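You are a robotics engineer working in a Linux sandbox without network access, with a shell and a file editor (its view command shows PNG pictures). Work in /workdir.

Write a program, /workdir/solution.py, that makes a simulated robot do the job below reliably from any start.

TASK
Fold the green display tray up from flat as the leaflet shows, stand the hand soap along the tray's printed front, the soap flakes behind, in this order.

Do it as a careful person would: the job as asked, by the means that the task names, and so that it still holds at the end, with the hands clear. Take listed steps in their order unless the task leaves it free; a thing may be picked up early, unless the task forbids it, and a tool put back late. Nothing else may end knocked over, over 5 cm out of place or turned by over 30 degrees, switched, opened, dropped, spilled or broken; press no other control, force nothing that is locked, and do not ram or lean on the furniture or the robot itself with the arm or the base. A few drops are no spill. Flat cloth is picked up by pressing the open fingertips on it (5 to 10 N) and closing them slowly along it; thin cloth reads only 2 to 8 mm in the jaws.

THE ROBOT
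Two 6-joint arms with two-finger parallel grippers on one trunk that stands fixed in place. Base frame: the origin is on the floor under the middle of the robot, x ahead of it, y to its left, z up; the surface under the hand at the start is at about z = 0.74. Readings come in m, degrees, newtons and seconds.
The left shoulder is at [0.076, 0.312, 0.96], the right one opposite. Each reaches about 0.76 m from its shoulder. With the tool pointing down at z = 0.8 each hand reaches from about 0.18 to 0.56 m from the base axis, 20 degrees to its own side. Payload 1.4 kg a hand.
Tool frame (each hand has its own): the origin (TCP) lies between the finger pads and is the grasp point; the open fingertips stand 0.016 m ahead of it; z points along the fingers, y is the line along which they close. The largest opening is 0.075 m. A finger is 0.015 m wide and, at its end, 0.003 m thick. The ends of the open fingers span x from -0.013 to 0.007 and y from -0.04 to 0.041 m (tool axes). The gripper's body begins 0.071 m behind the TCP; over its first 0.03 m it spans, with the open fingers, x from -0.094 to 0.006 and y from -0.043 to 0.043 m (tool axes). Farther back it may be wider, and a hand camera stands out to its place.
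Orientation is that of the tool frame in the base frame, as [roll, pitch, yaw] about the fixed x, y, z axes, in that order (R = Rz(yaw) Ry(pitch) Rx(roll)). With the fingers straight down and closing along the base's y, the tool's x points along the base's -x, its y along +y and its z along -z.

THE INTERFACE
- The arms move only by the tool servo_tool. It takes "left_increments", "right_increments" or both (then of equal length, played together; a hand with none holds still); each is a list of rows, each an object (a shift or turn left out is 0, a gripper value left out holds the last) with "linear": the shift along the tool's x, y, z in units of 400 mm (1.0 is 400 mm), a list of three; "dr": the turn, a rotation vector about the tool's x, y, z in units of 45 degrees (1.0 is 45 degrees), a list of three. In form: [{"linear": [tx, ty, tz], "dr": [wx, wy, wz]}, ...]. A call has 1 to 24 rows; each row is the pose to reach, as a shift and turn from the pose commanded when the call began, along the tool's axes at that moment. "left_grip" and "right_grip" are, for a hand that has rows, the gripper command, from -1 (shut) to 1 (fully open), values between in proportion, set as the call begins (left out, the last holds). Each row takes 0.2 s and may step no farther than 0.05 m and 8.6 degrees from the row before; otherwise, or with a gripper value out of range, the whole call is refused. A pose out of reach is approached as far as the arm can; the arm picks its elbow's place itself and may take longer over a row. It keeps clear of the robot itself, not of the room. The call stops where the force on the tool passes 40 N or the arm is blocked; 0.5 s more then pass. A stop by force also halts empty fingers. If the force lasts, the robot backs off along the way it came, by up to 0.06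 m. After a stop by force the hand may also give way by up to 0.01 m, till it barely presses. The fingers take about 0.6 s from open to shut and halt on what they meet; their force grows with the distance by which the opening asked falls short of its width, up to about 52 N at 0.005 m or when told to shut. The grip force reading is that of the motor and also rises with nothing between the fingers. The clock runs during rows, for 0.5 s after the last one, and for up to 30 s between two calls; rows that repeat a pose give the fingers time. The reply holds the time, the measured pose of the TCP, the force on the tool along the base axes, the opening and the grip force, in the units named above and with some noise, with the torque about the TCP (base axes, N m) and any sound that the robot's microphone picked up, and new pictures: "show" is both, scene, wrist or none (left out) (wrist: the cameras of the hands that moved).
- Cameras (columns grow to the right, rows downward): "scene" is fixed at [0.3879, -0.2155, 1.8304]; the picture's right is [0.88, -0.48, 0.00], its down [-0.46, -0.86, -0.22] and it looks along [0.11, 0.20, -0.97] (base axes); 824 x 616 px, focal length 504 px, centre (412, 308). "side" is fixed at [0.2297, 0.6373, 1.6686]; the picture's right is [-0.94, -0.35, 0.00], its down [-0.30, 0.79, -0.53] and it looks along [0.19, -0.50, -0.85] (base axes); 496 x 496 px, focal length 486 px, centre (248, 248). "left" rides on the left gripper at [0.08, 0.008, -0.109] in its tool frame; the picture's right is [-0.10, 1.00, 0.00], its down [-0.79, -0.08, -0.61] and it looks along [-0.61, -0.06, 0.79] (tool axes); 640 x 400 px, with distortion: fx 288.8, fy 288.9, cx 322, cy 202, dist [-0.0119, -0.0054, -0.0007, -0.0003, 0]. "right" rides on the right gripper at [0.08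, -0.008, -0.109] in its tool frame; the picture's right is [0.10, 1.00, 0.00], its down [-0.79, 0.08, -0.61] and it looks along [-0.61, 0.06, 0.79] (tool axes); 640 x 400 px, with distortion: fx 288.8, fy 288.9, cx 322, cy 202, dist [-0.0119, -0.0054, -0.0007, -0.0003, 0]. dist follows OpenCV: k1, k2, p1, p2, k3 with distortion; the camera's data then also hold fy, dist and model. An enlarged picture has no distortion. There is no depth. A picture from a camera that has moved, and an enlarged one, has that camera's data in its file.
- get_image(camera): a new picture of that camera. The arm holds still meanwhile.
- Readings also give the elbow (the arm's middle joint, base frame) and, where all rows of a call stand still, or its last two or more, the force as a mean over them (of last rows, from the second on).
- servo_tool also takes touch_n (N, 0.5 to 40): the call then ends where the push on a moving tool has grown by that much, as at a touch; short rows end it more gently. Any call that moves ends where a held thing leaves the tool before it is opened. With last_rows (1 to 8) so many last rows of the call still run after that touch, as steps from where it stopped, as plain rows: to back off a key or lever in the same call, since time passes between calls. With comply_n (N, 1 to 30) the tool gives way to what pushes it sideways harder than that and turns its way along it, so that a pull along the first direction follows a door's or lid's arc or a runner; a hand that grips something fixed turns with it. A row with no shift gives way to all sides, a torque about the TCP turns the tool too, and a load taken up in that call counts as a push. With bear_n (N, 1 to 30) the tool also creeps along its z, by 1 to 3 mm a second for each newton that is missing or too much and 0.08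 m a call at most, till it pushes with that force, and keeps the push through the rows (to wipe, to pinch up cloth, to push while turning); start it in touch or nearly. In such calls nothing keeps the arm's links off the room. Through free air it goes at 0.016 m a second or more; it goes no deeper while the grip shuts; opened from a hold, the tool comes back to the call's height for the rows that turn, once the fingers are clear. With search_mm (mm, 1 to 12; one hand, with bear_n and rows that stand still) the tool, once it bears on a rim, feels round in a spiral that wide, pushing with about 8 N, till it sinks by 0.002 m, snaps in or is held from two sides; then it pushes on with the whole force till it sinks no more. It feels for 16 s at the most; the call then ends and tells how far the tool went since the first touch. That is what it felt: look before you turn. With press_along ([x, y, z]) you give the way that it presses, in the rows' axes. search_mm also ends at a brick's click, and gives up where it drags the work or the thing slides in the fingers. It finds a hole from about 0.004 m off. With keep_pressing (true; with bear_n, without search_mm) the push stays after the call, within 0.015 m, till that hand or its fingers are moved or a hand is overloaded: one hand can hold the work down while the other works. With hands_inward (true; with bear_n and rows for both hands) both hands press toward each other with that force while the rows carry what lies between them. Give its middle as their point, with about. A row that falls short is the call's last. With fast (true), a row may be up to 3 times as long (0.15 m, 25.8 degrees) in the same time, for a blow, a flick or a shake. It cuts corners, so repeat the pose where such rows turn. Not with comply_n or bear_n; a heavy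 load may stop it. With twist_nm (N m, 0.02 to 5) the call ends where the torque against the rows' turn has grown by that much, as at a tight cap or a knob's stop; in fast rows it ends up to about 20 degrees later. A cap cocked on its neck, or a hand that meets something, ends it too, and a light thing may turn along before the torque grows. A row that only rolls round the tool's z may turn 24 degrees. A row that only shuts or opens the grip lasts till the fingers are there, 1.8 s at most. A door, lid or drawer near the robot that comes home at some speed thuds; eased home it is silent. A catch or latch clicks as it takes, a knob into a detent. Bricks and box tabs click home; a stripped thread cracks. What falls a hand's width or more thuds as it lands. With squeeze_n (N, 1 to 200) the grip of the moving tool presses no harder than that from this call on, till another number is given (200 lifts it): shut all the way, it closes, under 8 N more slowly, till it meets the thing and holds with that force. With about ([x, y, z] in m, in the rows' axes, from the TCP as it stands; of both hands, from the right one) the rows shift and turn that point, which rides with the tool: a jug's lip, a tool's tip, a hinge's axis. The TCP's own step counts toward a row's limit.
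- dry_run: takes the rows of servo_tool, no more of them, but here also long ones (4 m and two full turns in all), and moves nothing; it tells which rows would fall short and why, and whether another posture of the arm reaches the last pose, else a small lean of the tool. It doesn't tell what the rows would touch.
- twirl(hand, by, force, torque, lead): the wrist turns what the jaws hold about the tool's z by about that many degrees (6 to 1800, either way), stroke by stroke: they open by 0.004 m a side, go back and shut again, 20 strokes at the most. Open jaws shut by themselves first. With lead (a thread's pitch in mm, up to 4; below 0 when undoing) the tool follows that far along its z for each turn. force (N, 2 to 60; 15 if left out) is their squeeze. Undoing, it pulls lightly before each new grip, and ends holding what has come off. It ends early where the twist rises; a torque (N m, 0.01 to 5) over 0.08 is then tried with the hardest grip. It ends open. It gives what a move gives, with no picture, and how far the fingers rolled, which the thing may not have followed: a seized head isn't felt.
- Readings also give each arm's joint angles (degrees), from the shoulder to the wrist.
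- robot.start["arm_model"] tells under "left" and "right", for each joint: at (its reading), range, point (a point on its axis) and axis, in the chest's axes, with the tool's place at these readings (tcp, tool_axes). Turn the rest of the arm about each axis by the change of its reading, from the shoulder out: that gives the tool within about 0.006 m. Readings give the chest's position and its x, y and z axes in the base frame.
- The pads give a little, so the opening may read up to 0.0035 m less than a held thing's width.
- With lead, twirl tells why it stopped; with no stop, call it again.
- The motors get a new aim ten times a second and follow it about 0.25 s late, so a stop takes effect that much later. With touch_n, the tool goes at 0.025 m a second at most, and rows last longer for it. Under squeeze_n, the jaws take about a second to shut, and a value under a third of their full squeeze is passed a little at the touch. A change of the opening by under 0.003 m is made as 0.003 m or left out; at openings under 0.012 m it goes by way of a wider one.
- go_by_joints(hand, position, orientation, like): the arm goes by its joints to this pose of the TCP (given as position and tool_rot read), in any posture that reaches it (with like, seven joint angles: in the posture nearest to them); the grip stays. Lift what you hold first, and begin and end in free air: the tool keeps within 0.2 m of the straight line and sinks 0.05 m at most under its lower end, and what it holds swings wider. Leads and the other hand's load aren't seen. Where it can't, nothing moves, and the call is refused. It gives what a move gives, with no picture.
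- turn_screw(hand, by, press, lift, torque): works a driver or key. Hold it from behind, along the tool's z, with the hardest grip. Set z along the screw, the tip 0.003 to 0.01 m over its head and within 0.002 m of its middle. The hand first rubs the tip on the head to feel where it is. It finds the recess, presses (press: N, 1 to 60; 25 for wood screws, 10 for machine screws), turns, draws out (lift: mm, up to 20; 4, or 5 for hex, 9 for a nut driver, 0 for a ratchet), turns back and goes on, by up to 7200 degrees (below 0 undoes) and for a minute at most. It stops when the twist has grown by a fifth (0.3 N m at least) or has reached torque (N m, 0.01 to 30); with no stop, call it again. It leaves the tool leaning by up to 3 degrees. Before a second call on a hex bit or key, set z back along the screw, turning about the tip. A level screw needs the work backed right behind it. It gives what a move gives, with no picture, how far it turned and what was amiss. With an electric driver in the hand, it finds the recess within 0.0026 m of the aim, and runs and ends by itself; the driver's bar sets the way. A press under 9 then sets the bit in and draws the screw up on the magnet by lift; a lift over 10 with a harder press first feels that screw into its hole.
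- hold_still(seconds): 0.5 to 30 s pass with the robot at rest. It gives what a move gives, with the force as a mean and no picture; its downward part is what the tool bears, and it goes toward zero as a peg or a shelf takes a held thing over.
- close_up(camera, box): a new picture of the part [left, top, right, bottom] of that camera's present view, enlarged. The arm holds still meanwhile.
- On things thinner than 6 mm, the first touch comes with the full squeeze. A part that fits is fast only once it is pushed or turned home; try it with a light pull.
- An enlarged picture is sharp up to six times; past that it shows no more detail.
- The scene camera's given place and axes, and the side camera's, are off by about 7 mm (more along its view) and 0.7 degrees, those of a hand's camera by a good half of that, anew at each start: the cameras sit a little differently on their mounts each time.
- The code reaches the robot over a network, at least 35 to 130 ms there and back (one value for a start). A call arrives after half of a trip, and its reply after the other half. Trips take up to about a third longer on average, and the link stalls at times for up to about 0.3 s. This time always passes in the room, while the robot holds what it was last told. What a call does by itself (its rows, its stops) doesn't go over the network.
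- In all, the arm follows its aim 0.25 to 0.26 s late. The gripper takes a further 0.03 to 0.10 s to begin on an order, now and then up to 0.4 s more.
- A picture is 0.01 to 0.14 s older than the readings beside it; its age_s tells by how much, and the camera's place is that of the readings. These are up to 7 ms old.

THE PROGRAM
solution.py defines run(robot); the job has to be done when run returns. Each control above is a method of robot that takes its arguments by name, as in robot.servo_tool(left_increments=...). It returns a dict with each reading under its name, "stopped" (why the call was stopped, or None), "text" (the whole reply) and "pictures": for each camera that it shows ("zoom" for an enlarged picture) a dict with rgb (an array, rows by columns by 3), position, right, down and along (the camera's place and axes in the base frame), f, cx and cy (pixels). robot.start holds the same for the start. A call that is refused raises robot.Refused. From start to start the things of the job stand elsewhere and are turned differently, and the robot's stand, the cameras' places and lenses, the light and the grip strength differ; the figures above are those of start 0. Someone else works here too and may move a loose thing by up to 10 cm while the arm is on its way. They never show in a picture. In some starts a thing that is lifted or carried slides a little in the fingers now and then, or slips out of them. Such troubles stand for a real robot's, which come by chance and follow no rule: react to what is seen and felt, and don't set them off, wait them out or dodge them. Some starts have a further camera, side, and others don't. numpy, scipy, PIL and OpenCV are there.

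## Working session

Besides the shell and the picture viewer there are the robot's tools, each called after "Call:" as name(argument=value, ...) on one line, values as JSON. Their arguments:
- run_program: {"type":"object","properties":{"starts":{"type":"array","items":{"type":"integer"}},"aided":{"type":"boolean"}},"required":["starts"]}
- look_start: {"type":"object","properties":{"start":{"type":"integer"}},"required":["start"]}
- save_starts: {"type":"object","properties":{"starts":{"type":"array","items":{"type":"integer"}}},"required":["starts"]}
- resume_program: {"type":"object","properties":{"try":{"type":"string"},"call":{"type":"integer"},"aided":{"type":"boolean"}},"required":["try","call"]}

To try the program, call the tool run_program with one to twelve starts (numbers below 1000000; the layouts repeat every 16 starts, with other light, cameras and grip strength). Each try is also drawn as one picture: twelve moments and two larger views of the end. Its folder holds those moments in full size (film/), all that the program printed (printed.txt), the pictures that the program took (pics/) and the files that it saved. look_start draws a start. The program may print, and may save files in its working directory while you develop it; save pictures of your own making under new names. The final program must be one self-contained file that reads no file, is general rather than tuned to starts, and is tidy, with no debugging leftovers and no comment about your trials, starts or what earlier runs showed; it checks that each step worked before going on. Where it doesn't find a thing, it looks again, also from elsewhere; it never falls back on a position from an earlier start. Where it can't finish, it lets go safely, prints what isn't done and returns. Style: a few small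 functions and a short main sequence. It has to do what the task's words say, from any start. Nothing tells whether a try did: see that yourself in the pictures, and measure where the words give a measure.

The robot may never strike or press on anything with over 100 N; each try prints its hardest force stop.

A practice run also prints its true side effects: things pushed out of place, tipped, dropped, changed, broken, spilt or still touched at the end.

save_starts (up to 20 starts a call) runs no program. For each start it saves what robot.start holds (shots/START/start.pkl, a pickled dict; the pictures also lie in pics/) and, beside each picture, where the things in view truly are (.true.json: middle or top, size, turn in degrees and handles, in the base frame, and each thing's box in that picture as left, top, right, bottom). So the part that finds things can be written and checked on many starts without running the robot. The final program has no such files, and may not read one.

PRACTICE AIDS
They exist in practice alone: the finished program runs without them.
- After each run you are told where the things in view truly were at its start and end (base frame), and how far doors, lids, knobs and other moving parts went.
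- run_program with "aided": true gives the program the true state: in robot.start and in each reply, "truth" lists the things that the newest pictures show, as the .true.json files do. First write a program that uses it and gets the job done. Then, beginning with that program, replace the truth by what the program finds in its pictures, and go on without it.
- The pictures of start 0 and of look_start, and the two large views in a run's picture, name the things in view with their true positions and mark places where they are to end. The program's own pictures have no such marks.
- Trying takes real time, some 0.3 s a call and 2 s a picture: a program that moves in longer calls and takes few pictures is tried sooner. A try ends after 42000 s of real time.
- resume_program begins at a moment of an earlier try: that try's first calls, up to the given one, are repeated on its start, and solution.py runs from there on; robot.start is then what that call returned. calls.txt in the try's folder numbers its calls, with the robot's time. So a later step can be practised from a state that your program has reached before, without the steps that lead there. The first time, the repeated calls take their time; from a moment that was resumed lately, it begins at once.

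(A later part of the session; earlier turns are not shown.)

```bash
cd /workdir && cat src/d_arm.py src/e_tray.py
```

```text
# ---------------------------------------------------------------- the arms

DOWN = np.diag([-1.0, 1.0, -1.0])
OPEN, TIP = 0.075, 0.016
CLEAR = 0.19    # height of the tool over the table at which it passes over the boxes
JOINTS = [0, 1, 3, 4, 5, 6]
NEUTRAL, ASIDE = np.array([(0.0, 20, 82, 78, 90, 0), (-75, 20, 82, 78, 90, 0)])
STIFFNESS = np.radians([70, 70, 70, 10, 10, 10])    # N m for each degree that a joint trails its command
SLACK = np.array([0.3, 1.15, 0.75, 0.7, 0.8, 0.8])  # degrees by which friction holds a joint back


def hand_parts(width):
    """Convex parts of the hand, as points in the tool frame: the two fingers, the body, the camera and the wrist."""
    finger = np.array([(6, 0, 16), (6, 4, 16), (-9, 0, 16), (-9, 4, 16), (-22, 0, 0), (-22, 7, 0), (6, 27, -52),
                       (6, 0, -72), (6, 27, -72), (-60, 0, -45), (-94, 0, -58), (-94, 24, -72)]) / 1000
    blocks = [cuboid((-94, 12), (-45, 45), (-62, -105)), cuboid((55, 105), (-28, 28), (-95, -135)),
              cuboid((-85, 5), (-42, 42), (-105, -225))]
    return [(finger + width / 2 * Y) * (1, s, 1) for s in SIGNS] + [block / 1000 for block in blocks]


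class Arm:
    """One arm. Poses are true ones: `offset` holds what the joints' readings are off by, as last seen."""

    contact = TIP * Z   # where on the tool it pushes

    def __init__(self, robot, side):
        name = 'left' if side > 0 else 'right'
        self.robot, self.name, self.side = robot, name, side
        model = robot.start['arm_model'][name]
        chest = pose(np.array(robot.start['chest axes']).T, robot.start['chest position'])
        self.zero, self.limits = np.array(model['at'])[JOINTS], np.array(model['range'])[JOINTS]
        self.limits[2, 0] = 20  # the elbow is never straighter
        self.points = apply(chest, np.array(model['point'])[JOINTS])
        self.axes = np.array([unit(a) for a in np.array(model['axis'])[JOINTS] @ chest[:3, :3].T])
        U, _, Vt = np.linalg.svd(np.array(model['tool_axes']).T)
        self.tool = chest @ pose(U @ Vt, model['tcp'])
        self.offset, self.usual_offset, self.slack = np.zeros(6), np.zeros(6), np.array([SLACK, SLACK])
        self.read(robot.start)
        self.mount = inv(self.chain(self.reading)[0]) @ camera_pose(robot.start['pictures'][name])
        self.mount_error, self.tints = np.zeros(6), []
        self.load, self.clicks, self.slips = 0, 0, 0
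        self.forget_command()

    # kinematics

    def chain(self, q):
        """The tool's pose and the joints' points and axes at these joint angles."""
        T, points, axes = np.eye(4), [], []
        for point, axis, turn in zip(self.points, self.axes, q - self.zero):
            points.append(T[:3, :3] @ point + T[:3, 3])
            axes.append(T[:3, :3] @ axis)
            R = rot(axis, turn)
            T = T @ pose(R, point - R @ point)
        return T @ self.tool, np.array(points), np.array(axes)

    def solve(self, T, q, rounds=40, margin=1.0, lever=0.2):
        """Joint angles near q for a tool pose, and the distance by which they miss it (turns count by `lever`)."""
        low, high = self.limits[:, 0] + margin, self.limits[:, 1] - margin
        for _ in range(rounds):
            at, points, axes = self.chain(q)
            error = np.r_[T[:3, 3] - at[:3, 3], lever * cv2.Rodrigues(T[:3, :3] @ at[:3, :3].T)[0].ravel()]
            J = np.r_[np.cross(axes, at[:3, 3] - points).T, lever * axes.T]
            for _ in range(2):
                step = np.degrees(J.T @ np.linalg.solve(J @ J.T + 1e-4 * np.eye(6), error))
                J = J * ~((q <= low) & (step < 0) | (q >= high) & (step > 0))
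            if np.abs(step).max() < 0.005:
                break
            q = np.clip(q + step * min(1, 25 / np.abs(step).max()), low, high)
        return q, np.linalg.norm(error)

    def posture(self, T, **options):
        return self.solve(T, NEUTRAL, 80, margin=(3, 3, 13, 3, 3, 3), **options)

    def parts(self, q=None, width=None):
        """Convex parts of the hand, the wrist's motor, the forearm and the upper arm, where they are or would be."""
        T, points, axes = self.chain(self.q if q is None else q)
        motor = apply(pose(np.c_[axes[4], axes[3], np.cross(axes[4], axes[3])], points[4]),
                      cuboid((0, 0.055 * self.side), (-0.031, 0.031), (-0.031, 0.031)))
        links = [(points[k:k + 2, None] + cuboid(*[(-0.035, 0.035)] * 3)).reshape(-1, 3) for k in (2, 1)]
        return [apply(T, part) for part in hand_parts(width or self.width)] + [motor] + links

    @property
    def q(self):
        return self.reading + self.offset

    @property
    def T(self):
        return self.chain(self.q)[0]

    @property
    def target(self):
        return self.chain(self.aim + self.offset)[0]

    @property
    def wrist(self):
        return self.chain(self.q)[1][4]

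    @property
    def lag(self):
        return apply(self.T, TIP * Z) - apply(self.target, TIP * Z)

    # commands

    def read(self, reply):
        turn = Rotation.from_euler('xyz', reply[self.name + '_tool_rot'], degrees=True).as_matrix()
        angles = np.array(reply[self.name + '_joint angles'])[JOINTS]
        self.reading = self.solve(pose(turn, reply[self.name + '_position']), angles, margin=-3)[0]
        self.width = reply[self.name + '_grip_width']
        self.force = np.array(reply[self.name + '_contact_force'])
        self.reply = reply

    def forget_command(self):
        self.aim, self.commanded = self.reading, self.chain(self.reading)[0]
        self.heading, self.push = np.zeros(6), np.zeros(3)

    def get_in_step(self):
        """In free air, give the arm a known commanded pose, which the rows are relative to."""
        T = self.chain(self.reading)[0]
        self.read(self.robot.go_by_joints(
            hand=self.name, position=T[:3, 3].tolist(), like=np.insert(self.reading, 2, 0).tolist(),
            orientation=Rotation.from_matrix(T[:3, :3]).as_euler('xyz', degrees=True).tolist()))
        self.forget_command()
        self.commanded = T

    def push_again(self, reply):
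        """A stop of either arm slackens both: go on pushing as before."""
        T, push = self.target, self.push
        self.read(reply)
        self.forget_command()
        if push.any():
            self.glide((T, push))

    def command(self, q, push):
        """The pose to command so that the soft arm comes to joint angles q and pushes with this force."""
        aim = q - self.offset
        self.heading = np.clip(self.heading + (aim - self.aim) / 0.1, -1, 1)
        self.aim, self.push = aim, push
        T, points, axes = self.chain(aim)
        torque = np.cross(axes, apply(T, self.contact) - points) @ (push + self.load * Z)
        lead = aim + np.where(self.heading > 0, *self.slack) * self.heading + torque / STIFFNESS
        return self.chain(np.clip(lead, self.limits[:, 0] + 0.3, self.limits[:, 1] - 0.3))[0]

    def play(self, steps, hold=1, grip=None, **options):
        """Run through (joint angles, push) steps, and stay at the last for `hold` rows."""
        rows = [self.commanded]
        for T in [self.command(q, push) for q, push in steps]:
            n = int(np.ceil((apart(rows[-1], T) / (0.048, 8.3)).max() + 1e-9))
            rows += [blend(rows[-1], T, (k + 1) / n) for k in range(n)]
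        rows = rows[1:] + rows[-1:] * hold
        if grip is not None:
            options[self.name + '_grip'] = float(np.clip(2 * grip / OPEN - 1, -1, 1))
        for k in range(0, len(rows), 24):
            shifts = [inv(self.commanded) @ T for T in rows[k:k + 24]]
            options[self.name + '_increments'] = [
                {'linear': (D[:3, 3] / 0.4).tolist(), 'dr': (np.degrees(rotvec(D[:3, :3])) / 45).tolist()}
                for D in shifts]
            self.read(self.robot.servo_tool(**options))
            self.clicks += str(self.reply.get('heard')).count('click')
            if self.reply['stopped']:
                return self.stopped(steps, hold, options)
            if 'out of reach' in self.reply['text']:
                note('SHORT', self.name, [l[50:200] for l in self.reply['text'].split('\n') if 'out of reach' in l])
                self.get_in_step()
                raise Trouble(f'the {self.name} arm fell short of a pose')
            self.commanded = rows[k:k + 24][-1]

    def stopped(self, steps, hold, options):
        """Go on where a stop only tells that the card has moved in the jaws."""
        why = self.reply['stopped']
        note('STOP', why[:110])
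        self.forget_command()
        self.other.push_again(self.reply)
        if self.load or 'left the tool' not in why:
            raise Trouble(why)
        done = np.argmin([np.abs(q - self.q).sum() for q, _ in steps])
        self.play(steps[done:], hold, **options)

    def glide(self, *stops, push=None, pace=(0.02, 6), **options):
        """Move the tool in straight lines through poses, or (pose, push) pairs; with none, stay in place."""
        q, T0, push0, steps = self.aim + self.offset, self.target, self.push, []
        for stop in stops or [self.target]:
            T, push1 = stop if isinstance(stop, tuple) else (stop, push0 if push is None else push)
            push1 = np.zeros(3) + push1
            n = int(np.ceil(max((apart(T0, T) / pace).max(), np.linalg.norm(push1 - push0) / 4, 0.1) - 1e-6))
            for k in range(1, n + 1):
                q, miss = self.solve(blend(T0, T, k / n), q)
                if miss > 0.004:
                    raise Trouble(f'the {self.name} arm cannot reach that far')
                steps.append((q, push0 + (push1 - push0) * k / n))
            T0, push0 = T, push1
        self.play(steps, **options)

    def swing(self, *postures, **options):
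        """Move by the joints."""
        start, steps = self.aim + self.offset, []
        for q in postures:
            n = 1 + int(np.abs(q - start).max() / 7)
            steps += [(start + (q - start) * k / n, np.zeros(3)) for k in range(1, n + 1)]
            start = q
        self.play(steps, **options)

    def lifted(self, q, height):
        """Postures that take the tool straight up to a height, tilting it where it cannot keep its direction."""
        T = self.chain(q)[0]
        postures = [q]
        for z in np.linspace(T[2, 3], max(T[2, 3], TABLE + height), 5)[1:]:
            postures.append(self.solve(raised(T, z - T[2, 3]), postures[-1], lever=0.03, margin=3)[0])
        return postures

    def travel(self, q, height=CLEAR, **options):
        """Go up, over everything on the table and down to a posture."""
        up, down = self.lifted(self.aim + self.offset, height), self.lifted(q, height)[::-1]
        over = [self.lifted(up[-1] + (down[0] - up[-1]) * s, height)[-1] for s in (0.25, 0.5, 0.75)]
        self.swing(*up[1:], *over, *down, **options)

    def go(self, T, height=CLEAR, **options):
        self.travel(self.posture(T, lever=0.05)[0], height, **options)

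    def settle(self, T=None, within=0.001):
        """Take out what the tool, in free air, stands off its target by."""
        if T is not None:
            self.glide(T)
        for _ in range(3):
            lag = self.aim - self.reading
            self.slack += 0.6 * np.clip(lag, -0.6, 0.6) * [1 * (self.heading > 0.9), -1 * (self.heading < -0.9)]
            self.slack = np.clip(self.slack, 0.3 * SLACK, 1.8 * SLACK)
            if np.linalg.norm(self.lag) < within:
                break
            self.heading = np.where(np.abs(lag) > 0.2 * SLACK, np.sign(lag), self.heading)
            self.glide(hold=0)

    # its camera

    @property
    def eye(self):
        return nudged(self.mount, self.mount_error)

    def picture(self):
        picture, reading = Picture(self.robot.get_image(camera=self.name)['pictures'][self.name], self.tints), self.reading
        picture.stand, picture.width = lambda: self.chain(reading + self.offset)[0] @ self.eye, self.width
        return picture


# ---------------------------------------------------------------- the things

class Tray:
    """Where the tray was seen (x, y, yaw), its hinge angles, and the angles that the last work should have left."""

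    kind = 'tray'

    def __init__(self, place):
        self.place, self.angles = np.array(place, float), np.zeros(len(FLAPS))
        self.hoped, self.front, self.clicks, self.pressed = {}, None, {}, set()

    @property
    def T(self):
        return on_table(*self.place)

    def __getitem__(self, flap):
        return self.angles[FLAPS.index(flap)]

    def faces(self):
        return np.array([apply(P, corners) for P, corners in zip(self.T @ panel_poses(self.angles), CORNERS)])

    def corners(self):
        return self.faces().reshape(-1, 3)

    def outline(self, picture):
        """The rim points of the green faces that show against something else, and their pixel normals."""
        poses = inv(picture.T) @ self.T @ panel_poses(self.angles)
        facing = -np.sign((poses[:, :3, 2] * poses[:, :3, 3]).sum(1)) * CARD / 2
        flat = np.c_[RIM[:, :2], facing[RIM_PANEL], np.ones(len(RIM))]

        def seen(shift):
            return np.einsum('nij,nj->ni', poses[RIM_PANEL, :3], flat + np.c_[shift, np.zeros((len(RIM), 2))])

        def green(pixels):
            rays, hit = picture.rays(pixels), np.zeros(len(pixels), bool)
            for k, (P, corners) in enumerate(zip(poses, CORNERS)):
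                eye, local = inv(P)[:3, 3], rays @ P[:3, :3]
                depth = (facing[k] - eye[2]) / (local[:, 2] + 1e-12)
                at = eye[:2] + depth[:, None] * local[:, :2]
                holes = [inside(slot, at) for slot in SLOTS] if k == 0 else [False]
                hit |= inside(corners[:, :2], at) & (depth > 0) & ~np.any(holes, 0)
            return hit

        out = 1e-4 * RIM[:, 2:]
        pixels = picture.project(seen(0 * out))
        normals = (picture.project(seen(out[:, ::-1] * (1, -1))) - pixels)[:, ::-1] * (1, -1)
        normals /= np.linalg.norm(normals, axis=1, keepdims=True) + 1e-12
        normals *= np.sign(((picture.project(seen(out)) - pixels) * normals).sum(1))[:, None]
        keep = ((seen(0 * out)[:, 2] > 0.03) & ~green(pixels + normals) & ~green(pixels + 3 * normals)
                & green(pixels - 3 * normals))
        return lambda: np.einsum('nij,nj->ni', (self.T @ panel_poses(self.angles))[RIM_PANEL[keep], :3],
                                 flat[keep]), normals[keep]


SIZES = {'soap': np.array([0.062, 0.052, 0.080]), 'flakes': np.array([0.094, 0.056, 0.125])}
COUNTS = {'soap': 3, 'flakes': 2}


class Box:
    """A box's size as it stands or lies, and the pose of its middle, which rides with its holder (a hand or the tray)."""

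    def __init__(self, kind, T):
        self.kind, self.size = kind, SIZES[kind]
        self.holder, self.base, self.shift = None, T, np.zeros(6)

    @property
    def fallen(self):
        return self.size[2] < self.size[0]

    @property
    def local(self):
        return nudged(self.base, self.shift)

    @property
    def T(self):
        return self.holder.T @ self.local if self.holder else self.local

    def give_to(self, holder, T=None):
        T = self.T if T is None else T
        self.holder, self.base, self.shift = holder, inv(holder.T) @ T if holder else T, np.zeros(6)

    def corners(self):
        return apply(self.T, cuboid(*[(-0.5, 0.5)] * 3) * self.size)

    def faces(self):
        return self.corners()[[(0, 1, 3, 2), (4, 5, 7, 6), (0, 1, 5, 4), (2, 3, 7, 6), (0, 2, 6, 4), (1, 3, 7, 5)],]

    def outline(self, picture):
        hull = cv2.convexHull(picture.pixels(self.corners()).astype(np.float32), returnPoints=False).ravel()
        return chain_outline(picture, self.corners, np.c_[hull, np.roll(hull, -1)], 14)


def resting(size, x, y, yaw):
    return raised(on_table(x, y, yaw), size[2] / 2)


class Fingers:
    """The outline of a hand's fingers, which shows where its camera truly sits."""

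    kind = 'fingers'
    PROFILE = np.array([(5, 22.8, -46), (5, 15.5, -28.7), (5, 8.3, -11.4), (5, 5.9, 2.1), (5, 3.5, 15.7),
                        (5, 0.6, 15.7), (-7.5, 0.9, 16), (-21.1, 0.9, 0), (-33.8, 0.9, -20)]) / 1000

    def __init__(self, arm):
        self.arm = arm

    def outline(self, picture):
        corners = np.vstack([(self.PROFILE + picture.width / 2 * Y) * (1, s, 1) for s in SIGNS])
        n = len(self.PROFILE)
        path = [(k + 1, k) for k in range(n - 1)] + [(n + k, n + k + 1) for k in range(n - 1)]

        def placed():
            return apply(picture.T @ inv(self.arm.eye), corners)

        finger = np.median(sample(picture.light, picture.pixels(placed()[[1, n + 1]] * 0.6 + placed()[[8, n + 8]] * 0.4)))
        picture.levels[self.kind], picture.masks[self.kind] = -picture.light, picture.light < 1.4 * finger + 0.08
        return chain_outline(picture, placed, path, 6)
```

```bash
cd /workdir && cat src/f_look.py
```

```text
# ---------------------------------------------------------------- looking

CELL = 0.005
GRID = np.stack(np.broadcast_arrays(np.arange(0.1, 0.85, CELL)[:, None], np.arange(-0.7, 0.7, CELL), TABLE), -1)
WOBBLE = np.repeat([0.15, 0.7], 3)   # degrees by which the joints' offsets change from posture to posture


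class World:
    """The two arms, by their sides, and all that has been seen of the things on the table."""

    def __init__(self, robot):
        self.robot, self.arms = robot, {side: Arm(robot, side) for side in SIGNS}
        for side, arm in self.arms.items():
            arm.other = self.arms[-side]
        self.tray, self.boxes = Tray((0.42, 0, 0)), []
        self.scene_nudge, self.scene_tints = np.zeros(6), []
        self.room, self.edge, self.looks = None, None, 0

    def things_but(self, box):
        return [self.tray] + [other for other in self.boxes if other is not box]

    def arms_in_turn(self):
        """The arms in the order in which they can leave the work: first the one that reaches across."""
        return sorted(self.arms.values(), key=lambda arm: arm.side * arm.T[1, 3])


def cells(points):
    """Rows and columns of the grid under these points."""
    index = np.round((points - GRID[0, 0])[..., :2] / CELL).astype(int)
    return tuple(np.clip(index, 0, np.array(GRID.shape[:2]) - 1).T)


def smooth(image, radius):
    disc = cv2.getStructuringElement(cv2.MORPH_ELLIPSE, (2 * round(radius / CELL) + 1,) * 2).astype(np.float32)
    return cv2.filter2D(image.astype(np.float32), -1, disc / disc.sum())


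def depth_in(mask):
    """How far each cell lies inside a region of the grid."""
    return cv2.distanceTransform(np.pad(mask.astype(np.uint8), 1), cv2.DIST_L2, 5)[1:-1, 1:-1] * CELL


def aim_camera(arm, point, facing, tilt, distance):
    """Put the hand's camera at a distance from a point, toward an azimuth on the arm's side and tilted from above."""
    toward = rot(Z, facing * arm.side) @ X
    R = rot(np.cross(Z, toward), tilt - 18) @ np.c_[toward, np.cross(toward, Z), -Z]
    eye = point + distance * (sind(tilt) * toward + cosd(tilt) * Z)
    T = pose(R, eye - R @ arm.eye[:3, 3])
    T[:3, 3] = np.clip(T[:3, 3], (0.25, -0.6, TABLE + CLEAR), (0.52, 0.6, 2))
    arm.go(T, grip=OPEN, squeeze_n=200)


def snap(arm):
    return arm.picture().without(arm.parts()[:3] + arm.other.parts())


def scene_picture(world):
    picture = Picture(world.robot.get_image(camera='scene')['pictures']['scene'], world.scene_tints)
    picture.nudge = world.scene_nudge
    return picture.without(world.arms[1].parts() + world.arms[-1].parts())


def standing_parts(world):
    return [face for face in world.tray.faces() if face[:, 2].max() > TABLE + 0.02]


def edge_on_parts(tray, picture):
    """The standing panels that show a near camera little but their cut edges."""
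    parts = []
    for P, face in zip(tray.T @ panel_poses(tray.angles), tray.faces()):
        if face[:, 2].max() > TABLE + 0.02 and abs(apply(inv(P), picture.T[:3, 3])[2]) < 0.03:
            parts.append(np.r_[face + 0.005 * P[:3, 2], face - 0.005 * P[:3, 2]])
    return parts


def sighting(world, picture, thing):
    """A thing and a picture in which whatever may cover its outline counts as hidden."""
    def nearer(part):
        return np.linalg.norm(part.mean(0) - picture.T[:3, 3]) < np.linalg.norm((thing.T - picture.T)[:3, 3])

    parts = [box.corners() for box in world.boxes if box is not thing
             and (thing.kind in ('tray', box.kind) or nearer(box.corners()))]
    if thing.kind != 'tray':
        parts += filter(nearer, standing_parts(world))
    return picture.without(parts), thing


def sightings_of(world, pictures, *things):
    """All pairs of pictures and things, but for the pale boxes in pictures that are too bright."""
    return [sighting(world, picture, thing) for picture in pictures for thing in things
            if thing.kind == 'tray' or not picture.dazzled]


def overview(world):
    """Pictures of the whole table, from the fixed camera and from the hands, each time from other places."""
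    world.looks += 1
    for arm in world.arms_in_turn():
        arm.offset[:] = arm.usual_offset
        arm.travel(ASIDE, 0.21, grip=OPEN, squeeze_n=200)
    pictures = [scene_picture(world)]
    for arm in world.arms.values():
        for x, y, facing, tilt in ((0.38, 0.55, 105, 12), (0.45, 0.42, 170, 25), (0.45, 0.25, 110, 25)):
            aim_camera(arm, np.array([x, y * arm.side, TABLE]), facing + 15 * (world.looks % 3 - 1), tilt, 0.43)
            pictures.append(snap(arm))
    return pictures


# the tray

def search_tray(world, pictures):
    """Look for the tray all over the middle of the table."""
    tray, guesses = world.tray, []
    for y, turn in itertools.product((0, 0.15, -0.15), (0, 60, -60)):
        guess = copy.deepcopy(tray)
        guess.place[:] = 0.42, y, tray.place[2] + turn
        guesses.append((search(guess, pictures, Unknowns((guess.place, (0.05, 0.05, 25)))), guess.place))
    place = max(guesses, key=lambda guess: guess[0])[1]
    tray.place[:] = *place[:2], tray.place[2] + wrap(place[2] - tray.place[2], 180)


def calibrate(world, scene):
    """Find from several views of the blank and of the fingers what the cameras' and joints' readings are off by."""
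    tray, views = world.tray, []
    for arm in world.arms.values():
        own = []
        for y, *view in ((0.05, 60, 35, 0.38), (0.08, 100, 22, 0.33), (0.03, 140, 40, 0.4), (0, 100, 45, 0.42)):
            aim_camera(arm, tray.T[:3, 3] + y * arm.side * Y, *view)
            own.append(arm.picture())
        arm.mount_error[:], arm.offset[:] = 0, 0
        fit([(picture, Fingers(arm)) for picture in own], Unknowns((arm.mount_error, np.repeat([0.004, 0.4], 3))),
            (30, 20, 10, 5, 3))
        own = [picture.without(apply(picture.T @ inv(arm.eye), part) for part in hand_parts(OPEN)[:3]) for picture in own]
        unknowns = Unknowns((arm.offset, (1, 0.5, 0.6, 2, 2, 2)))
        search(tray, own, unknowns)
        fit(sightings_of(world, own, tray), unknowns, (20, 10, 5))
        views += own
    unknowns = Unknowns((tray.place, (0.02, 0.02, 2)), (scene.nudge, np.repeat([0.007, 0.7], 3)),
                        *[(arm.offset, (1, 0.5, 0.5, 2, 2, 2)) for arm in world.arms.values()],
                        *[(picture.nudge, np.repeat([0.001, 0.2], 3)) for picture in views])
    share = fit(sightings_of(world, views + [scene], tray), unknowns, (8, 4, 3))
    note('calibrated', round(share, 2), *[arm.offset.round(1) for arm in world.arms.values()])
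    if share < 0.75:
        unknowns.set(0 * unknowns.x)
        raise Trouble('the views of the blank do not agree')
    for arm in world.arms.values():
        arm.usual_offset = arm.offset.copy()
    return views


def track_tray(world, pictures):
    """Find how the last work has left the tray; tells whether it is seen well."""
    tray, guesses = world.tray, []
    change = np.array([tray.hoped.get(flap, angle) for flap, angle in zip(FLAPS, tray.angles)]) - tray.angles
    doubt = np.array([6 + abs(turn) / 5 if flap in tray.hoped else 0 for flap, turn in zip(FLAPS, change)])
    pictures = [sighting(world, picture, tray)[0] for picture in pictures]
    for share in (1, 0.5, 0) if tray.hoped else (1,):
        guess = copy.deepcopy(tray)
        guess.angles += change * share
        if guesses:
            guess.place[:] = max(guesses, key=lambda guess: guess[0])[1].place
        search(guess, pictures, Unknowns((guess.place, (0.02, 0.02, 6)), (guess.angles, doubt)))
        unknowns = Unknowns((guess.place, (0.005, 0.005, 2)), (guess.angles, 2 + doubt / 2),
                            *[(picture.nudge, np.repeat([0.001, 0.2], 3)) for picture in pictures])
        score = fit([(picture, guess) for picture in pictures], unknowns, (8, 5, 3)) + 0.02 * share
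        guesses.append((score - 0.3 * (guess.angles.max() > 170), guess))
        for picture in pictures:
            picture.nudge[:] = 0
    score, guess = max(guesses, key=lambda guess: guess[0])
    note('  tracked', np.round([g[0] for g in guesses], 2)) if score < 0.9 else 0
    if score > 0.7:
        tray.place, tray.angles, tray.hoped = guess.place, guess.angles, {}
        for end, crease in itertools.product(SIGNS, ('top', 'inner')):
            if tray.clicks.get(end) and tray['outer', end] > 80:    # green on green shows too little of these
                tray.angles[FLAPS.index((crease, end))] = 90
    return score > 0.7


def printed_share(tray, side, picture):
    """How much of a wall's outer face is not green, or NaN where the picture does not show that face."""
    wall = tray.T @ panel_poses(tray.angles)[1 + FLAPS.index(('wall', side))]
    if -unit(apply(inv(wall), picture.T[:3, 3]) - side * HALF_WIDTH * X)[2] < 0.2:
        return np.nan
    points = cuboid(side * (HALF_WIDTH + np.arange(0.009, 0.044, 0.001)), np.arange(-0.09, 0.09, 0.001), [-CARD / 2])
    green = picture.shows('tray', apply(wall, points))
    return 1 - np.nanmean(green) if np.isfinite(green).mean() > 0.7 else np.nan


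def find_front(world):
    """Look at both long walls from outside: the printed one is the front."""
    world.looks += 1
    printed = {side: [] for side in SIGNS}
    for arm, side in itertools.product(world.arms.values(), SIGNS):
        outward = wrap(world.tray.place[2] + 90 - 90 * side) * arm.side
        if 0 < outward < 180:
            aim_camera(arm, world.tray.T[:3, 3], np.clip(outward, 75, 140) + 8 * (world.looks % 3 - 1), 50, 0.36)
            printed[side].append(printed_share(world.tray, side, peek(world, [arm], world.tray)))
    shares = {side: np.nanmax(printed[side] + [0]) for side in SIGNS}
    front = max(shares, key=shares.get)
    note('  print', {k: np.round(v, 3) for k, v in printed.items()})
    if shares[front] > 0.02 + 2 * shares[-front]:
        world.tray.front = front


# the boxes and the table

def seen_share(kind, points, pictures):
    shown = np.array([picture.shows(kind, at) for picture in pictures for at in points])
    return np.nansum(shown, 0), np.isfinite(shown).sum(0)


def find_boxes(world, pictures):
    """Add the boxes that are missing: where their colour shows from all sides and their outline fits."""
    pictures = [picture for picture in pictures if not picture.dazzled]
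    for kind, count in COUNTS.items():
        known = [box.corners() for box in world.boxes] + standing_parts(world)
        shown, seen = seen_share(kind, [GRID + SIZES[kind][2] * h * Z for h in (0.15, 0.6, 1)],
                                 [picture.without(known) for picture in pictures])
        likely, found = smooth(shown, 0.02) / (smooth(seen, 0.02) + 0.5), []
        while sum(box.kind == kind for box in world.boxes) < count and likely.max() > 0.6:
            spot = GRID.reshape(-1, 3)[likely.argmax()]
            likely[np.linalg.norm(GRID - spot, axis=-1) < SIZES[kind][1] - 0.004] = 0
            found.append(Box(kind, resting(SIZES[kind], *spot[:2], 0)))
            world.boxes.append(found[-1])
        for box in found:
            fit_box(world, box, pictures)
        for box in found:
            if fit_box(world, box, pictures) < 0.75 and fit_box(world, box, close_views(world, box) or pictures, True) < 0.7:
                world.boxes.remove(box)


def close_views(world, box):
    arm, pictures = world.arms[1 if box.T[1, 3] > 0 else -1], []
    arm.other.travel(ASIDE)
    for facing in (175, 105):
        aim_camera(arm, box.T[:3, 3], facing, 25, 0.38)
        pictures.append(snap(arm))
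    return [picture for picture in pictures if not picture.dazzled]


def fit_box(world, box, pictures, widely=False):
    """Try a box in all turns near where it seems to be, `widely` also lying; tells what share of its outline fits."""
    sightings, (x, y), guesses = sightings_of(world, pictures, box), box.T[:2, 3], []
    for axes, turn in itertools.product(([0, 1, 2], [2, 0, 1], [2, 1, 0])[:3 if widely else 1], range(0, 180, 30)):
        box.size = SIZES[box.kind][axes]
        box.give_to(None, resting(box.size, x, y, turn))
        if widely:
            search(box, [picture for picture, _ in sightings], Unknowns((box.shift, sliding(0.02, 15))))
        share = fit(sightings, Unknowns((box.shift, sliding(0.008, 15))), (10, 6, 4))
        guesses.append((share - 0.08 * box.fallen, box.size, box.T))
    note('  lying', np.reshape([g[0] for g in guesses], (3, 6)).max(1).round(2)) if widely else 0
    share, box.size, T = max(guesses, key=lambda guess: guess[0])
    note('  box', box.kind, T[:2, 3], '%.2f' % share, widely)
    box.give_to(None, T)
    if box.fallen and sum(lighter_ahead(box, picture) for picture, _ in sightings) < 0:
        box.give_to(None, T @ pose(rot(Z, 180)))
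    return share


def lighter_ahead(box, picture):
    """How much lighter a fallen box is at the end that its x points to; a dark band runs along its foot."""
    _, side, top = np.sign(apply(inv(box.T), picture.T[:3, 3])) / 2
    across = np.linspace(-0.3, 0.3, 7)
    points = np.r_[cuboid([0.41], across, [top]), cuboid([0.41], [side], across)] * box.size
    light = np.where(picture.blocked, np.nan, picture.light)
    ahead, behind = (sample(light, picture.pixels(apply(box.T, points * (end, 1, 1))), np.nan) for end in SIGNS)
    note('  band', np.nansum(ahead - behind).round(2))
    return np.nansum(ahead - behind)


def sliding(distance, degrees):
    return distance, distance, 0, 0, 0, degrees


def still_there(world, box, pictures):
    core = apply(box.T, cuboid(*[np.linspace(-0.3, 0.3, 4)] * 3) * box.size)
    shown, seen = seen_share(box.kind, [core], [picture for picture, _ in sightings_of(world, pictures, box)])
    note('  there', box.kind, box.T[:2, 3], shown.sum(), seen.sum()) if shown.sum() < 0.8 * seen.sum() else 0
    return shown.sum() >= 0.6 * seen.sum() - 5


def map_table(world, pictures):
    """Find how far each spot is from the table's edges and from the leaflet, and where its near edge runs."""
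    pictures = [picture.without(box.corners() for box in world.boxes) for picture in pictures]
    (plain, seen), (green, _) = (seen_share(kind, [GRID], pictures) for kind in ('table', 'tray'))
    for box in world.boxes:
        under = gaps(GRID, box) < 0.01
        plain[under] = seen[under] = 1
    plain = smooth(plain + green, 0.015) > 0.75 * smooth(seen, 0.015)
    outlines = cv2.findContours(plain.astype(np.uint8), cv2.RETR_EXTERNAL, cv2.CHAIN_APPROX_NONE)[0]
    table = cv2.fillPoly(np.zeros(plain.shape, np.uint8), [max(outlines, key=cv2.contourArea)], 1)
    world.room = depth_in(table)
    world.edge = GRID[np.argmax(table[:, np.abs(GRID[0, :, 1]) < 0.4].mean(1) > 0.7), 0, 0]


# keeping up

def explore(world):
    """Find the blank, the boxes and the table, and learn the robot's own errors."""
    pictures = overview(world)
    search_tray(world, pictures)
    fit([(pictures[0], world.tray)], Unknowns((world.tray.place, (0.01, 0.01, 3))), (10, 6, 3))
    pictures += calibrate(world, pictures[0])
    world.boxes = []
    find_boxes(world, pictures)
    map_table(world, pictures)


def survey(world):
    """With both hands clear, look the tray and the boxes over; what is not where it was is looked for everywhere."""
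    for _ in range(3):
        for arm in world.arms_in_turn():
            arm.offset[:] = arm.usual_offset
            aim_camera(arm, world.tray.T[:3, 3] + 0.07 * arm.side * Y, 100, 42, 0.42)
        pictures = [snap(arm) for arm in world.arms.values()]
        if track_tray(world, pictures):
            break
        search_tray(world, overview(world))
        world.tray.hoped = dict(zip(FLAPS, world.tray.angles)) | world.tray.hoped
    else:
        raise Trouble('the tray cannot be made out')
    pictures.append(scene_picture(world))
    world.boxes = [box for box in world.boxes if still_there(world, box, pictures)]
    for _ in range(3):
        if len(world.boxes) < sum(COUNTS.values()):
            find_boxes(world, pictures + overview(world))


def peek(world, arms, *things):
    """Check from near by that things are where they were, and take up the small errors that show."""
    pictures, pairs = [], []
    for arm in arms:
        arm.offset[:] = arm.usual_offset
        picture = snap(arm)
        pictures.append(picture.without(edge_on_parts(world.tray, picture)))
        pairs.append((arm.offset, WOBBLE))
    for thing in things:
        if thing is world.tray:
            pairs += [(thing.place, (0.003, 0.003, 1)), (thing.angles, 2)]
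        else:
            pairs += [(thing.shift, (0.004, 0.002, 0.004, 2, 6, 2) if thing.holder in arms else sliding(0.008, 8))]
    unknowns, sightings = Unknowns(*pairs), sightings_of(world, pictures, *things)
    if sightings and fit(sightings, unknowns, (32, 16, 8, 5)) < 0.6:
        unknowns.set(0 * unknowns.x)
        world.boxes = [box for box in world.boxes if box not in things or box.holder in arms]
        raise Trouble(f'the {things[0].kind} is not where it was')
    return pictures[0]
```

```bash
cd /workdir && cat src/g_boxes.py src/i_main.py
```

```text
# ---------------------------------------------------------------- moving boxes

SQUEEZE, GRIP_DEPTH = 18, 0.023
WEIGHTS = {'soap': 1.2, 'flakes': 2.2}
TRUNK = 0.15    # no part of a hand may come nearer to the robot than this x


def astride(hinge, way, x, z, lean=0.0, finger=0.0, pitch=0.0):
    """The tool closing across a hinge (x outward), leaning inward and pitched toward its camera.

    The point between the fingertips that is `finger` outward of their middle comes to lie at x and z.
    """
    R = rot(Y, -lean) @ rot(X, -way * pitch) @ np.c_[way * Y, way * X, -Z]
    return hinge @ pose(R, (x, 0, z) - R @ (0, way * finger, TIP))


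def can_reach(arm, poses, things=(), width=OPEN):
    """Whether the arm reaches all these poses clear of the trunk, of the table and of these things."""
    for T in poses:
        q, miss = arm.posture(T)
        if miss > 0.001:
            return False
        fingers, hand = arm.parts(q, width)[:2], arm.parts(q)[2:6]
        if (np.vstack(hand)[:, [0, 2]] < (TRUNK, TABLE + 0.02)).any():
            return False
        if things and (clearance(fingers, things) < 0.003 or clearance(hand, things) < 0.012):
            return False
    return True


class Grasp:
    """A way to take a box from above. One that leans across the jaws tilts the box as they shut."""

    def __init__(self, box, turn, pitch, lean):
        self.box, self.turn, self.pitch, self.lean = box, turn, pitch, lean
        self.width = box.size[1] if turn % 180 else box.size[0]
        self.cost = abs(pitch) + 6 * abs(lean) + 25 * (self.width > box.size[1])
        self.hold = astride(pose(rot(Z, turn)), 1, 0, box.size[2] / 2 - GRIP_DEPTH, 0, 0, pitch)

    def at(self, back=0.0):
        x, z = self.lean / 8000 - back * sind(self.lean), back * cosd(self.lean) - abs(self.lean) / 10000
        frame = self.box.T @ pose(rot(Z, self.turn))
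        return astride(frame, 1, x, self.box.size[2] / 2 - GRIP_DEPTH + z, self.lean, 0, self.pitch)


def grasps(world, box):
    """The arms and grasps that can take a box where it stands, the nearer arm and the most upright grasps first."""
    choices = itertools.product((90, -90, 0, 180), (0, 15, 30, 45, 55, 65, -15, -30), (0, 8, -8))
    choices = sorted((Grasp(box, *choice) for choice in choices), key=lambda grasp: grasp.cost)
    for side in sorted(SIGNS, key=lambda side: -side * box.T[1, 3]):
        arm = world.arms[side]
        for grasp in choices:
            if grasp.width < OPEN - 0.01 and can_reach(arm, [grasp.at(), grasp.at(0.05)], world.things_but(box)):
                yield arm, grasp


def rise_needed(parts, things):
    """By how much some parts have to be lifted to be well clear of the table and of these things."""
    rise = TABLE + 0.024 - np.vstack(parts)[:, 2].min()
    while (gap := clearance([part + rise * Z for part in parts], things)) < 0.02:
        rise += max(0.02 - gap, 0.005)
    return rise


def hover(world, box, goal):
    """A box's pose above a goal, clear of what stands round it."""
    corners = apply(goal @ inv(box.T), box.corners())
    return raised(goal, rise_needed([corners], world.things_but(box)))


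def can_put(world, arm, grasp, goal):
    poses = [T @ grasp.hold for T in (goal, hover(world, grasp.box, goal))]
    return can_reach(arm, poses, world.things_but(grasp.box), grasp.width + 0.014)


def take(world, arm, grasp):
    box = grasp.box
    arm.other.travel(ASIDE)
    arm.go(grasp.at(0.055), grip=OPEN)
    peek(world, [arm], box)
    arm.settle(grasp.at(0.035))
    arm.glide(grasp.at(), pace=(0.008, 6))
    if arm.lag @ arm.T[:3, 2] < -0.012:
        raise Trouble('the fingers did not get round a box')
    arm.glide(hold=5, grip=0, squeeze_n=SQUEEZE)
    note('  grip', grasp.turn, grasp.pitch, grasp.lean, arm.width)
    if abs(arm.width - grasp.width) > 0.005:
        raise Trouble('a box was not gripped squarely')
    box.give_to(arm, arm.T @ inv(grasp.hold))
    arm.load = WEIGHTS[box.kind]


def lowest_way(world, arm, box, postures):
    """The tool's least safe height at each posture, and the mean height from which the held box could then fall."""
    held, heights, falls = apply(box.local, cuboid(*[(-0.5, 0, 0.5)] * 3) * box.size), [], []
    for q in postures:
        tool, parts = arm.chain(q)[0], arm.parts(q)[:6]
        corners = apply(tool, held)
        rise = rise_needed(parts + [corners], world.things_but(box))
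        astray = world.room[cells(corners.mean(0))] < 0.03 or np.vstack(parts)[:, 0].min() < TRUNK
        heights.append(tool[2, 3] - TABLE + rise)
        falls.append(corners[:, 2].min() + max(rise, 0) - (0 if astray else TABLE))
    return [max(heights[max(k - 1, 0):k + 2]) for k in range(len(heights))], np.mean(falls)


def carry(world, arm, box, goal):
    """Take the held box to above a goal, rather round the things on the way than over them."""
    T = hover(world, box, goal) @ inv(box.local)
    start, end, ways = arm.aim + arm.offset, arm.posture(T, lever=0.05)[0], []
    middle, across = (start + end) / 2, rot(Z, np.degrees(np.arctan2(*(T - arm.T)[1::-1, 3]))) @ Y
    for detour in (0, 0.04, -0.04, 0.08, -0.08, 0.13, -0.13):
        bend = arm.solve(pose(p=detour * across) @ arm.chain(middle)[0], middle)[0] - middle
        postures = [np.clip(start + (end - start) * s + bend * (4 * s * (1 - s)) ** 0.7, *arm.limits.T)
                    for s in np.linspace(0, 1, 19)]
        heights, fall = lowest_way(world, arm, box, postures)
        ways.append((fall + abs(detour) / 20, postures, heights))
    _, postures, heights = min(ways, key=lambda way: way[0])
    arm.swing(*arm.lifted(start, heights[0])[1:], *[arm.lifted(q, h)[-1] for q, h in zip(postures, heights)], end)


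def steer(arm, box, goal, **options):
    """Move the held box to a pose."""
    if arm.width < box.size[1] - 0.008:
        raise Trouble('a box slipped from the fingers')
    arm.glide(goal @ inv(box.local), **options)


def release(arm, box, holder):
    box.give_to(holder)
    arm.load, T = 0, arm.target
    arm.glide(hold=2, grip=min(arm.width + 0.016, OPEN), squeeze_n=200)
    arm.swing(*arm.lifted(arm.aim + arm.offset, T[2, 3] - TABLE + 0.055)[1:])


def set_down(world, arm, box, goal):
    """Stand the held box on the table."""
    carry(world, arm, box, goal)
    with contextlib.suppress(Trouble):
        peek(world, [arm], box)
    steer(arm, box, raised(goal, -0.002), pace=(0.005, 4))
    release(arm, box, None)
    box.give_to(None, goal)


def free_spots(world, arm, box, free=None):
    """Poses on the open table for a box, with its long side toward the arm, the handiest first.

    With `free`, each cell's distance from the work, they lie near the box; without it, near the tray.
    """
    near = box.T[:3, 3]
    if free is None:
        free, near = gaps(GRID, world.tray) - 0.05, (0.45, 0.25 * arm.side, TABLE)
    radius = np.linalg.norm(box.size[:2]) / 2
    outward = GRID[..., :2] - arm.points[0, :2]
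    reach = np.linalg.norm(outward, axis=-1)
    space = np.min([gaps(GRID, other) for other in world.things_but(box)], 0)
    spare = np.minimum.reduce([world.room - 0.012, free, space - (0.06 if box.fallen else 0.03)]) - radius
    cost = (np.linalg.norm(GRID - near, axis=-1) / 3 + 3 * np.maximum(np.abs(reach - 0.37) - 0.08, 0)
            - 2 * np.minimum(spare, 0.02) + 10 * (spare < 0))
    for _ in range(6):
        k = np.unravel_index(cost.argmin(), cost.shape)
        if spare[k] >= 0:
            yield resting(box.size, *GRID[k][:2], np.degrees(np.arctan2(*outward[k][::-1])))
        cost[np.linalg.norm(GRID - GRID[k], axis=-1) < 0.04] += 1


def relocate(world, box, choices, turns, free=None, then=()):
    """Take a box by one of some grasps to a free spot, turned in one of some ways; tells whether there was a way to.

    `then` holds grasps that it has to allow where it comes to rest.
    """
    for arm, grasp in itertools.islice(choices, 12):
        for spot, turn in itertools.product(free_spots(world, arm, box, free), turns):
            if all(can_put(world, arm, each, spot @ turn) for each in (grasp, *then)):
                note('  aside', box.kind, box.T[:2, 3], spot[:2, 3])
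                take(world, arm, grasp)
                set_down(world, arm, box, spot @ turn)
                return True
    return False


def move_aside(world, box, free=None):
    """Put a box where it is out of the way and easy to take again, or to stand up."""
    turns, then = ((180, 140, -140, 105, -105), [Grasp(box, -90, 45, 0)]) if box.fallen else ((0, 180), [])
    return relocate(world, box, grasps(world, box), [pose(rot(Z, turn)) for turn in turns], free, then)


def stand_up(world, box):
    """Take a fallen box aslant from its top end and stand it on its foot, where it is to be found anew."""
    aslant = ((arm, grasp) for arm, grasp in grasps(world, box) if grasp.hold[0, 2] < -0.6)
    turns = [pose(rot(Z, turn) @ rot(Y, -90), (box.size[0] - box.size[2]) / 2 * Z) for turn in (70, -70, 0)]
    if relocate(world, box, aslant, turns):
        world.boxes.remove(box)
    return box not in world.boxes


def turn_box(world, box):
    """Draw one end of a far box that stands broadside round with a finger's pad; tells whether there was a way to."""
    arm, others = world.arms[1 if box.T[1, 3] > 0 else -1], world.things_but(box)
    along, across = apply(inv(box.T), arm.points[0])[:2]
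    foot = pose(rot(Z, np.copysign(90, -across)), -box.size[2] / 2 * Z)     # x away from the arm, y along the box

    def at(way, x, y):
        hinge = box.T @ foot @ pose(rot(Z, 90 + 28 * way), (x, way * (y - box.size[0] / 2), 0))
        return astride(hinge, 1, 0, 0.05, 0, -way * OPEN / 2, 55)

    def turned(way):
        return apply(box.T @ foot @ pose(rot(Z, -45 * way), way * 0.09 * Y) @ inv(box.T @ foot), box.corners())

    def merit(way):
        return np.minimum(world.room[cells(turned(way))], 0.03).mean() - 0.08 * way * along * np.sign(across)

    for way in sorted(SIGNS, key=merit, reverse=True):
        start, end = at(way, -0.015, -0.02), at(way, -0.05, 0.13)
        if clearance([turned(way)], others) > 0.01 and can_reach(arm, [raised(start, 0.09), start, end], others):
            arm.other.travel(ASIDE)
            arm.go(raised(start, 0.09), grip=OPEN)
            peek(world, [arm], box)
            arm.settle(at(way, -0.015, -0.02), 0.002)
            arm.glide(at(way, -0.015, 0.008), at(way, -0.05, 0.13), at(way, -0.07, 0.115), pace=(0.006, 6))
            world.boxes.remove(box)
            return True
    return False


# ---------------------------------------------------------------- filling the tray

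# Each berth, in millimetres toward the front and along the tray: where the box passes its neighbours' tops,
# where it passes the walls' tops, and where it is pushed to.
SHELF = {'soap': [((26, -61), (26, -61), (36, -71)), ((26, 4), (26, -2), (36, -8)), ((26, 67), (26, 59), (36, 65))],
         'flakes': [((-32, 45), (-24, 45), (-28, 55)), ((-32, -53), (-24, -45), (-28, -50))]}


def berth(tray, kind, k, stage=-1):
    """Where a box belongs: the soap along the front, the flakes behind."""
    x, y = np.array(SHELF[kind][k][stage]) / 1000
    return tray.T @ pose(rot(Z, 90), (x * tray.front, y, CARD + SIZES[kind][2] / 2))


def in_berth(world, kind, k):
    """The box that stands in a berth, if there is one."""
    goal = berth(world.tray, kind, k)
    for box in world.boxes:
        askew = box.fallen or abs(wrap(yaw_of(box.T) - yaw_of(goal), 180)) > 10
        if box.kind == kind and apart(box.T, goal)[0] < 0.015 and not askew:
            return box


def stand_in_tray(world, kind, k):
    """Put the nearest free box of a kind into a berth; one that cannot go there in one move is brought nearer."""
    tray, placed = world.tray, [in_berth(world, kind, j) for j in range(COUNTS[kind])]
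    if any(stand_up(world, box) or move_aside(world, box) for box in world.boxes if box.fallen):
        return
    boxes = [box for box in world.boxes if box.kind == kind and box not in placed and not box.fallen]
    for box in sorted(boxes, key=lambda box: apart(box.T, tray.T)[0]):
        for (arm, grasp), turn in itertools.product(itertools.islice(grasps(world, box), 12), (0, 180)):
            if can_put(world, arm, grasp, berth(tray, kind, k, 1) @ pose(rot(Z, turn))):
                take(world, arm, grasp)
                return lower_in(world, arm, box, lambda stage: berth(tray, kind, k, stage) @ pose(rot(Z, turn)))
        if move_aside(world, box):
            return
    if not any(turn_box(world, box) for box in boxes):
        raise Trouble(f'no more {kind} can be found and taken')


def lower_in(world, arm, box, goal):
    """While the other hand watches, lower the held box well clear of its neighbours and the walls; then push it up to them."""
    def lower(stage, height):
        steer(arm, box, raised(goal(stage), height), pace=(0.006, 4))
        note('  lag', (arm.lag * 1000).round(1))
        if arm.lag[2] > 0.008:
            raise Trouble('a box caught on the way into the tray')
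        arm.settle(within=0.002)

    carry(world, arm, box, goal(0))
    aim_camera(arm.other, raised(world.tray.T, 0.06)[:3, 3] - 0.04 * arm.side * Y, 95, 52, 0.45)
    peek(world, [arm, arm.other], world.tray, box)
    steer(arm, box, hover(world, box, goal(0)))
    lower(0, WALL + 0.009)
    lower(1, WALL + 0.007)
    peek(world, [arm, arm.other], world.tray, box)
    lower(1, WALL + 0.005)
    lower(1, 0.005)
    steer(arm, box, raised(goal(2), 0.003), pace=(0.003, 4))
    steer(arm, box, raised(goal(2), -0.003), pace=(0.003, 4))
    release(arm, box, world.tray)
    box.give_to(world.tray, blend(goal(2), goal(1), 0.2))


# ---------------------------------------------------------------- the job

TRIES = 30


def walls_are_up(world):
    return all(wall_is_up(world.tray, side) for side in SIGNS)


def front_is_known(world):
    return world.tray.front


def ears_are_in(world, end):
    return all(world.tray['ear', side, end] > EAR_IN for side in SIGNS)


def end_is_closed(world, end):
    """Whether an end's outer wall has stayed upright since its tabs were heard, or its inner wall seen, to go down."""
    tray = world.tray
    return (end in tray.clicks and tray['outer', end] > 80
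            and (tray.clicks[end] or tray['top', end] + tray['inner', end] > 155))


def end_is_home(world, end):
    return end in world.tray.pressed


JOB = [('raise the long walls', walls_are_up, raise_wall),
       ('find the printed front', front_is_known, find_front),
       ('fold the left ears in', ears_are_in, fold_ears, 1),
       ('fold the right ears in', ears_are_in, fold_ears, -1),
       ('roll the left end over', end_is_closed, close_end, 1),
       ('press the left end home', end_is_home, press_home, 1),
       ('roll the right end over', end_is_closed, close_end, -1),
       ('press the right end home', end_is_home, press_home, -1)]
JOB += [(f'stand {kind} box {k + 1} in the tray', in_berth, stand_in_tray, kind, k)
        for kind, count in COUNTS.items() for k in range(count)]


def let_go(world, arm):
    """Stand a box that is still held on the table, open the hand and lift it off the work and away from the other."""
    arm.contact = TIP * Z
    for box in [box for box in world.boxes if box.holder is arm]:
        spot = next(free_spots(world, arm, box), None)
        if arm.width > box.size[1] - 0.008 and spot is not None:
            flip = 180 * (abs(wrap(yaw_of(spot) - yaw_of(box.T))) > 90)
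            set_down(world, arm, box, spot @ pose(rot(Z, flip)))
        else:
            world.boxes.remove(box)
    arm.load = 0
    arm.swing(arm.q, grip=min(arm.width + 0.02, OPEN), squeeze_n=200, hold=2)
    back = arm.solve(arm.T @ pose(p=-0.04 * Z), arm.q, lever=0.05)[0]
    outward = -3 * np.eye(6)[0] * (np.linalg.norm(arm.wrist - arm.other.wrist) < 0.2)
    arm.swing(*[q + k * outward for k, q in enumerate(arm.lifted(back, 0.1), 1)])


def attempt(world, step, *arguments):
    """Carry out a step; tells whether it went without trouble. After trouble both hands let go."""
    try:
        step(world, *arguments)
        return True
    except (Trouble, world.robot.Refused) as trouble:
        print('Trouble:', trouble)
    arms = [] if step is let_go else world.arms_in_turn()
    for _ in range(3):
        arms = [arm for arm in arms if not attempt(world, let_go, arm)]
    return False


def next_step(world):
    return next((entry for entry in JOB if not entry[1](world, *entry[3:])), None)


def work(world):
    """Look the work over and do the first thing that is not done, until all is or one thing will not go."""
    tries = dict.fromkeys(JOB, 0)
    while any(attempt(world, survey) for _ in range(2)) and (entry := next_step(world)) and tries[entry] < TRIES:
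        tries[entry] += 1
        note('==', entry[0])
        attempt(world, *entry[2:])


def run(robot):
    world = World(robot)
    for arm in world.arms.values():
        arm.get_in_step()
    if any(attempt(world, explore) for _ in range(4)):
        work(world)
    undone = JOB[JOB.index(next_step(world)):] if next_step(world) else []
    print('Not done: ' + '; '.join(entry[0] for entry in undone) if undone else 'The tray is folded and filled.')
```

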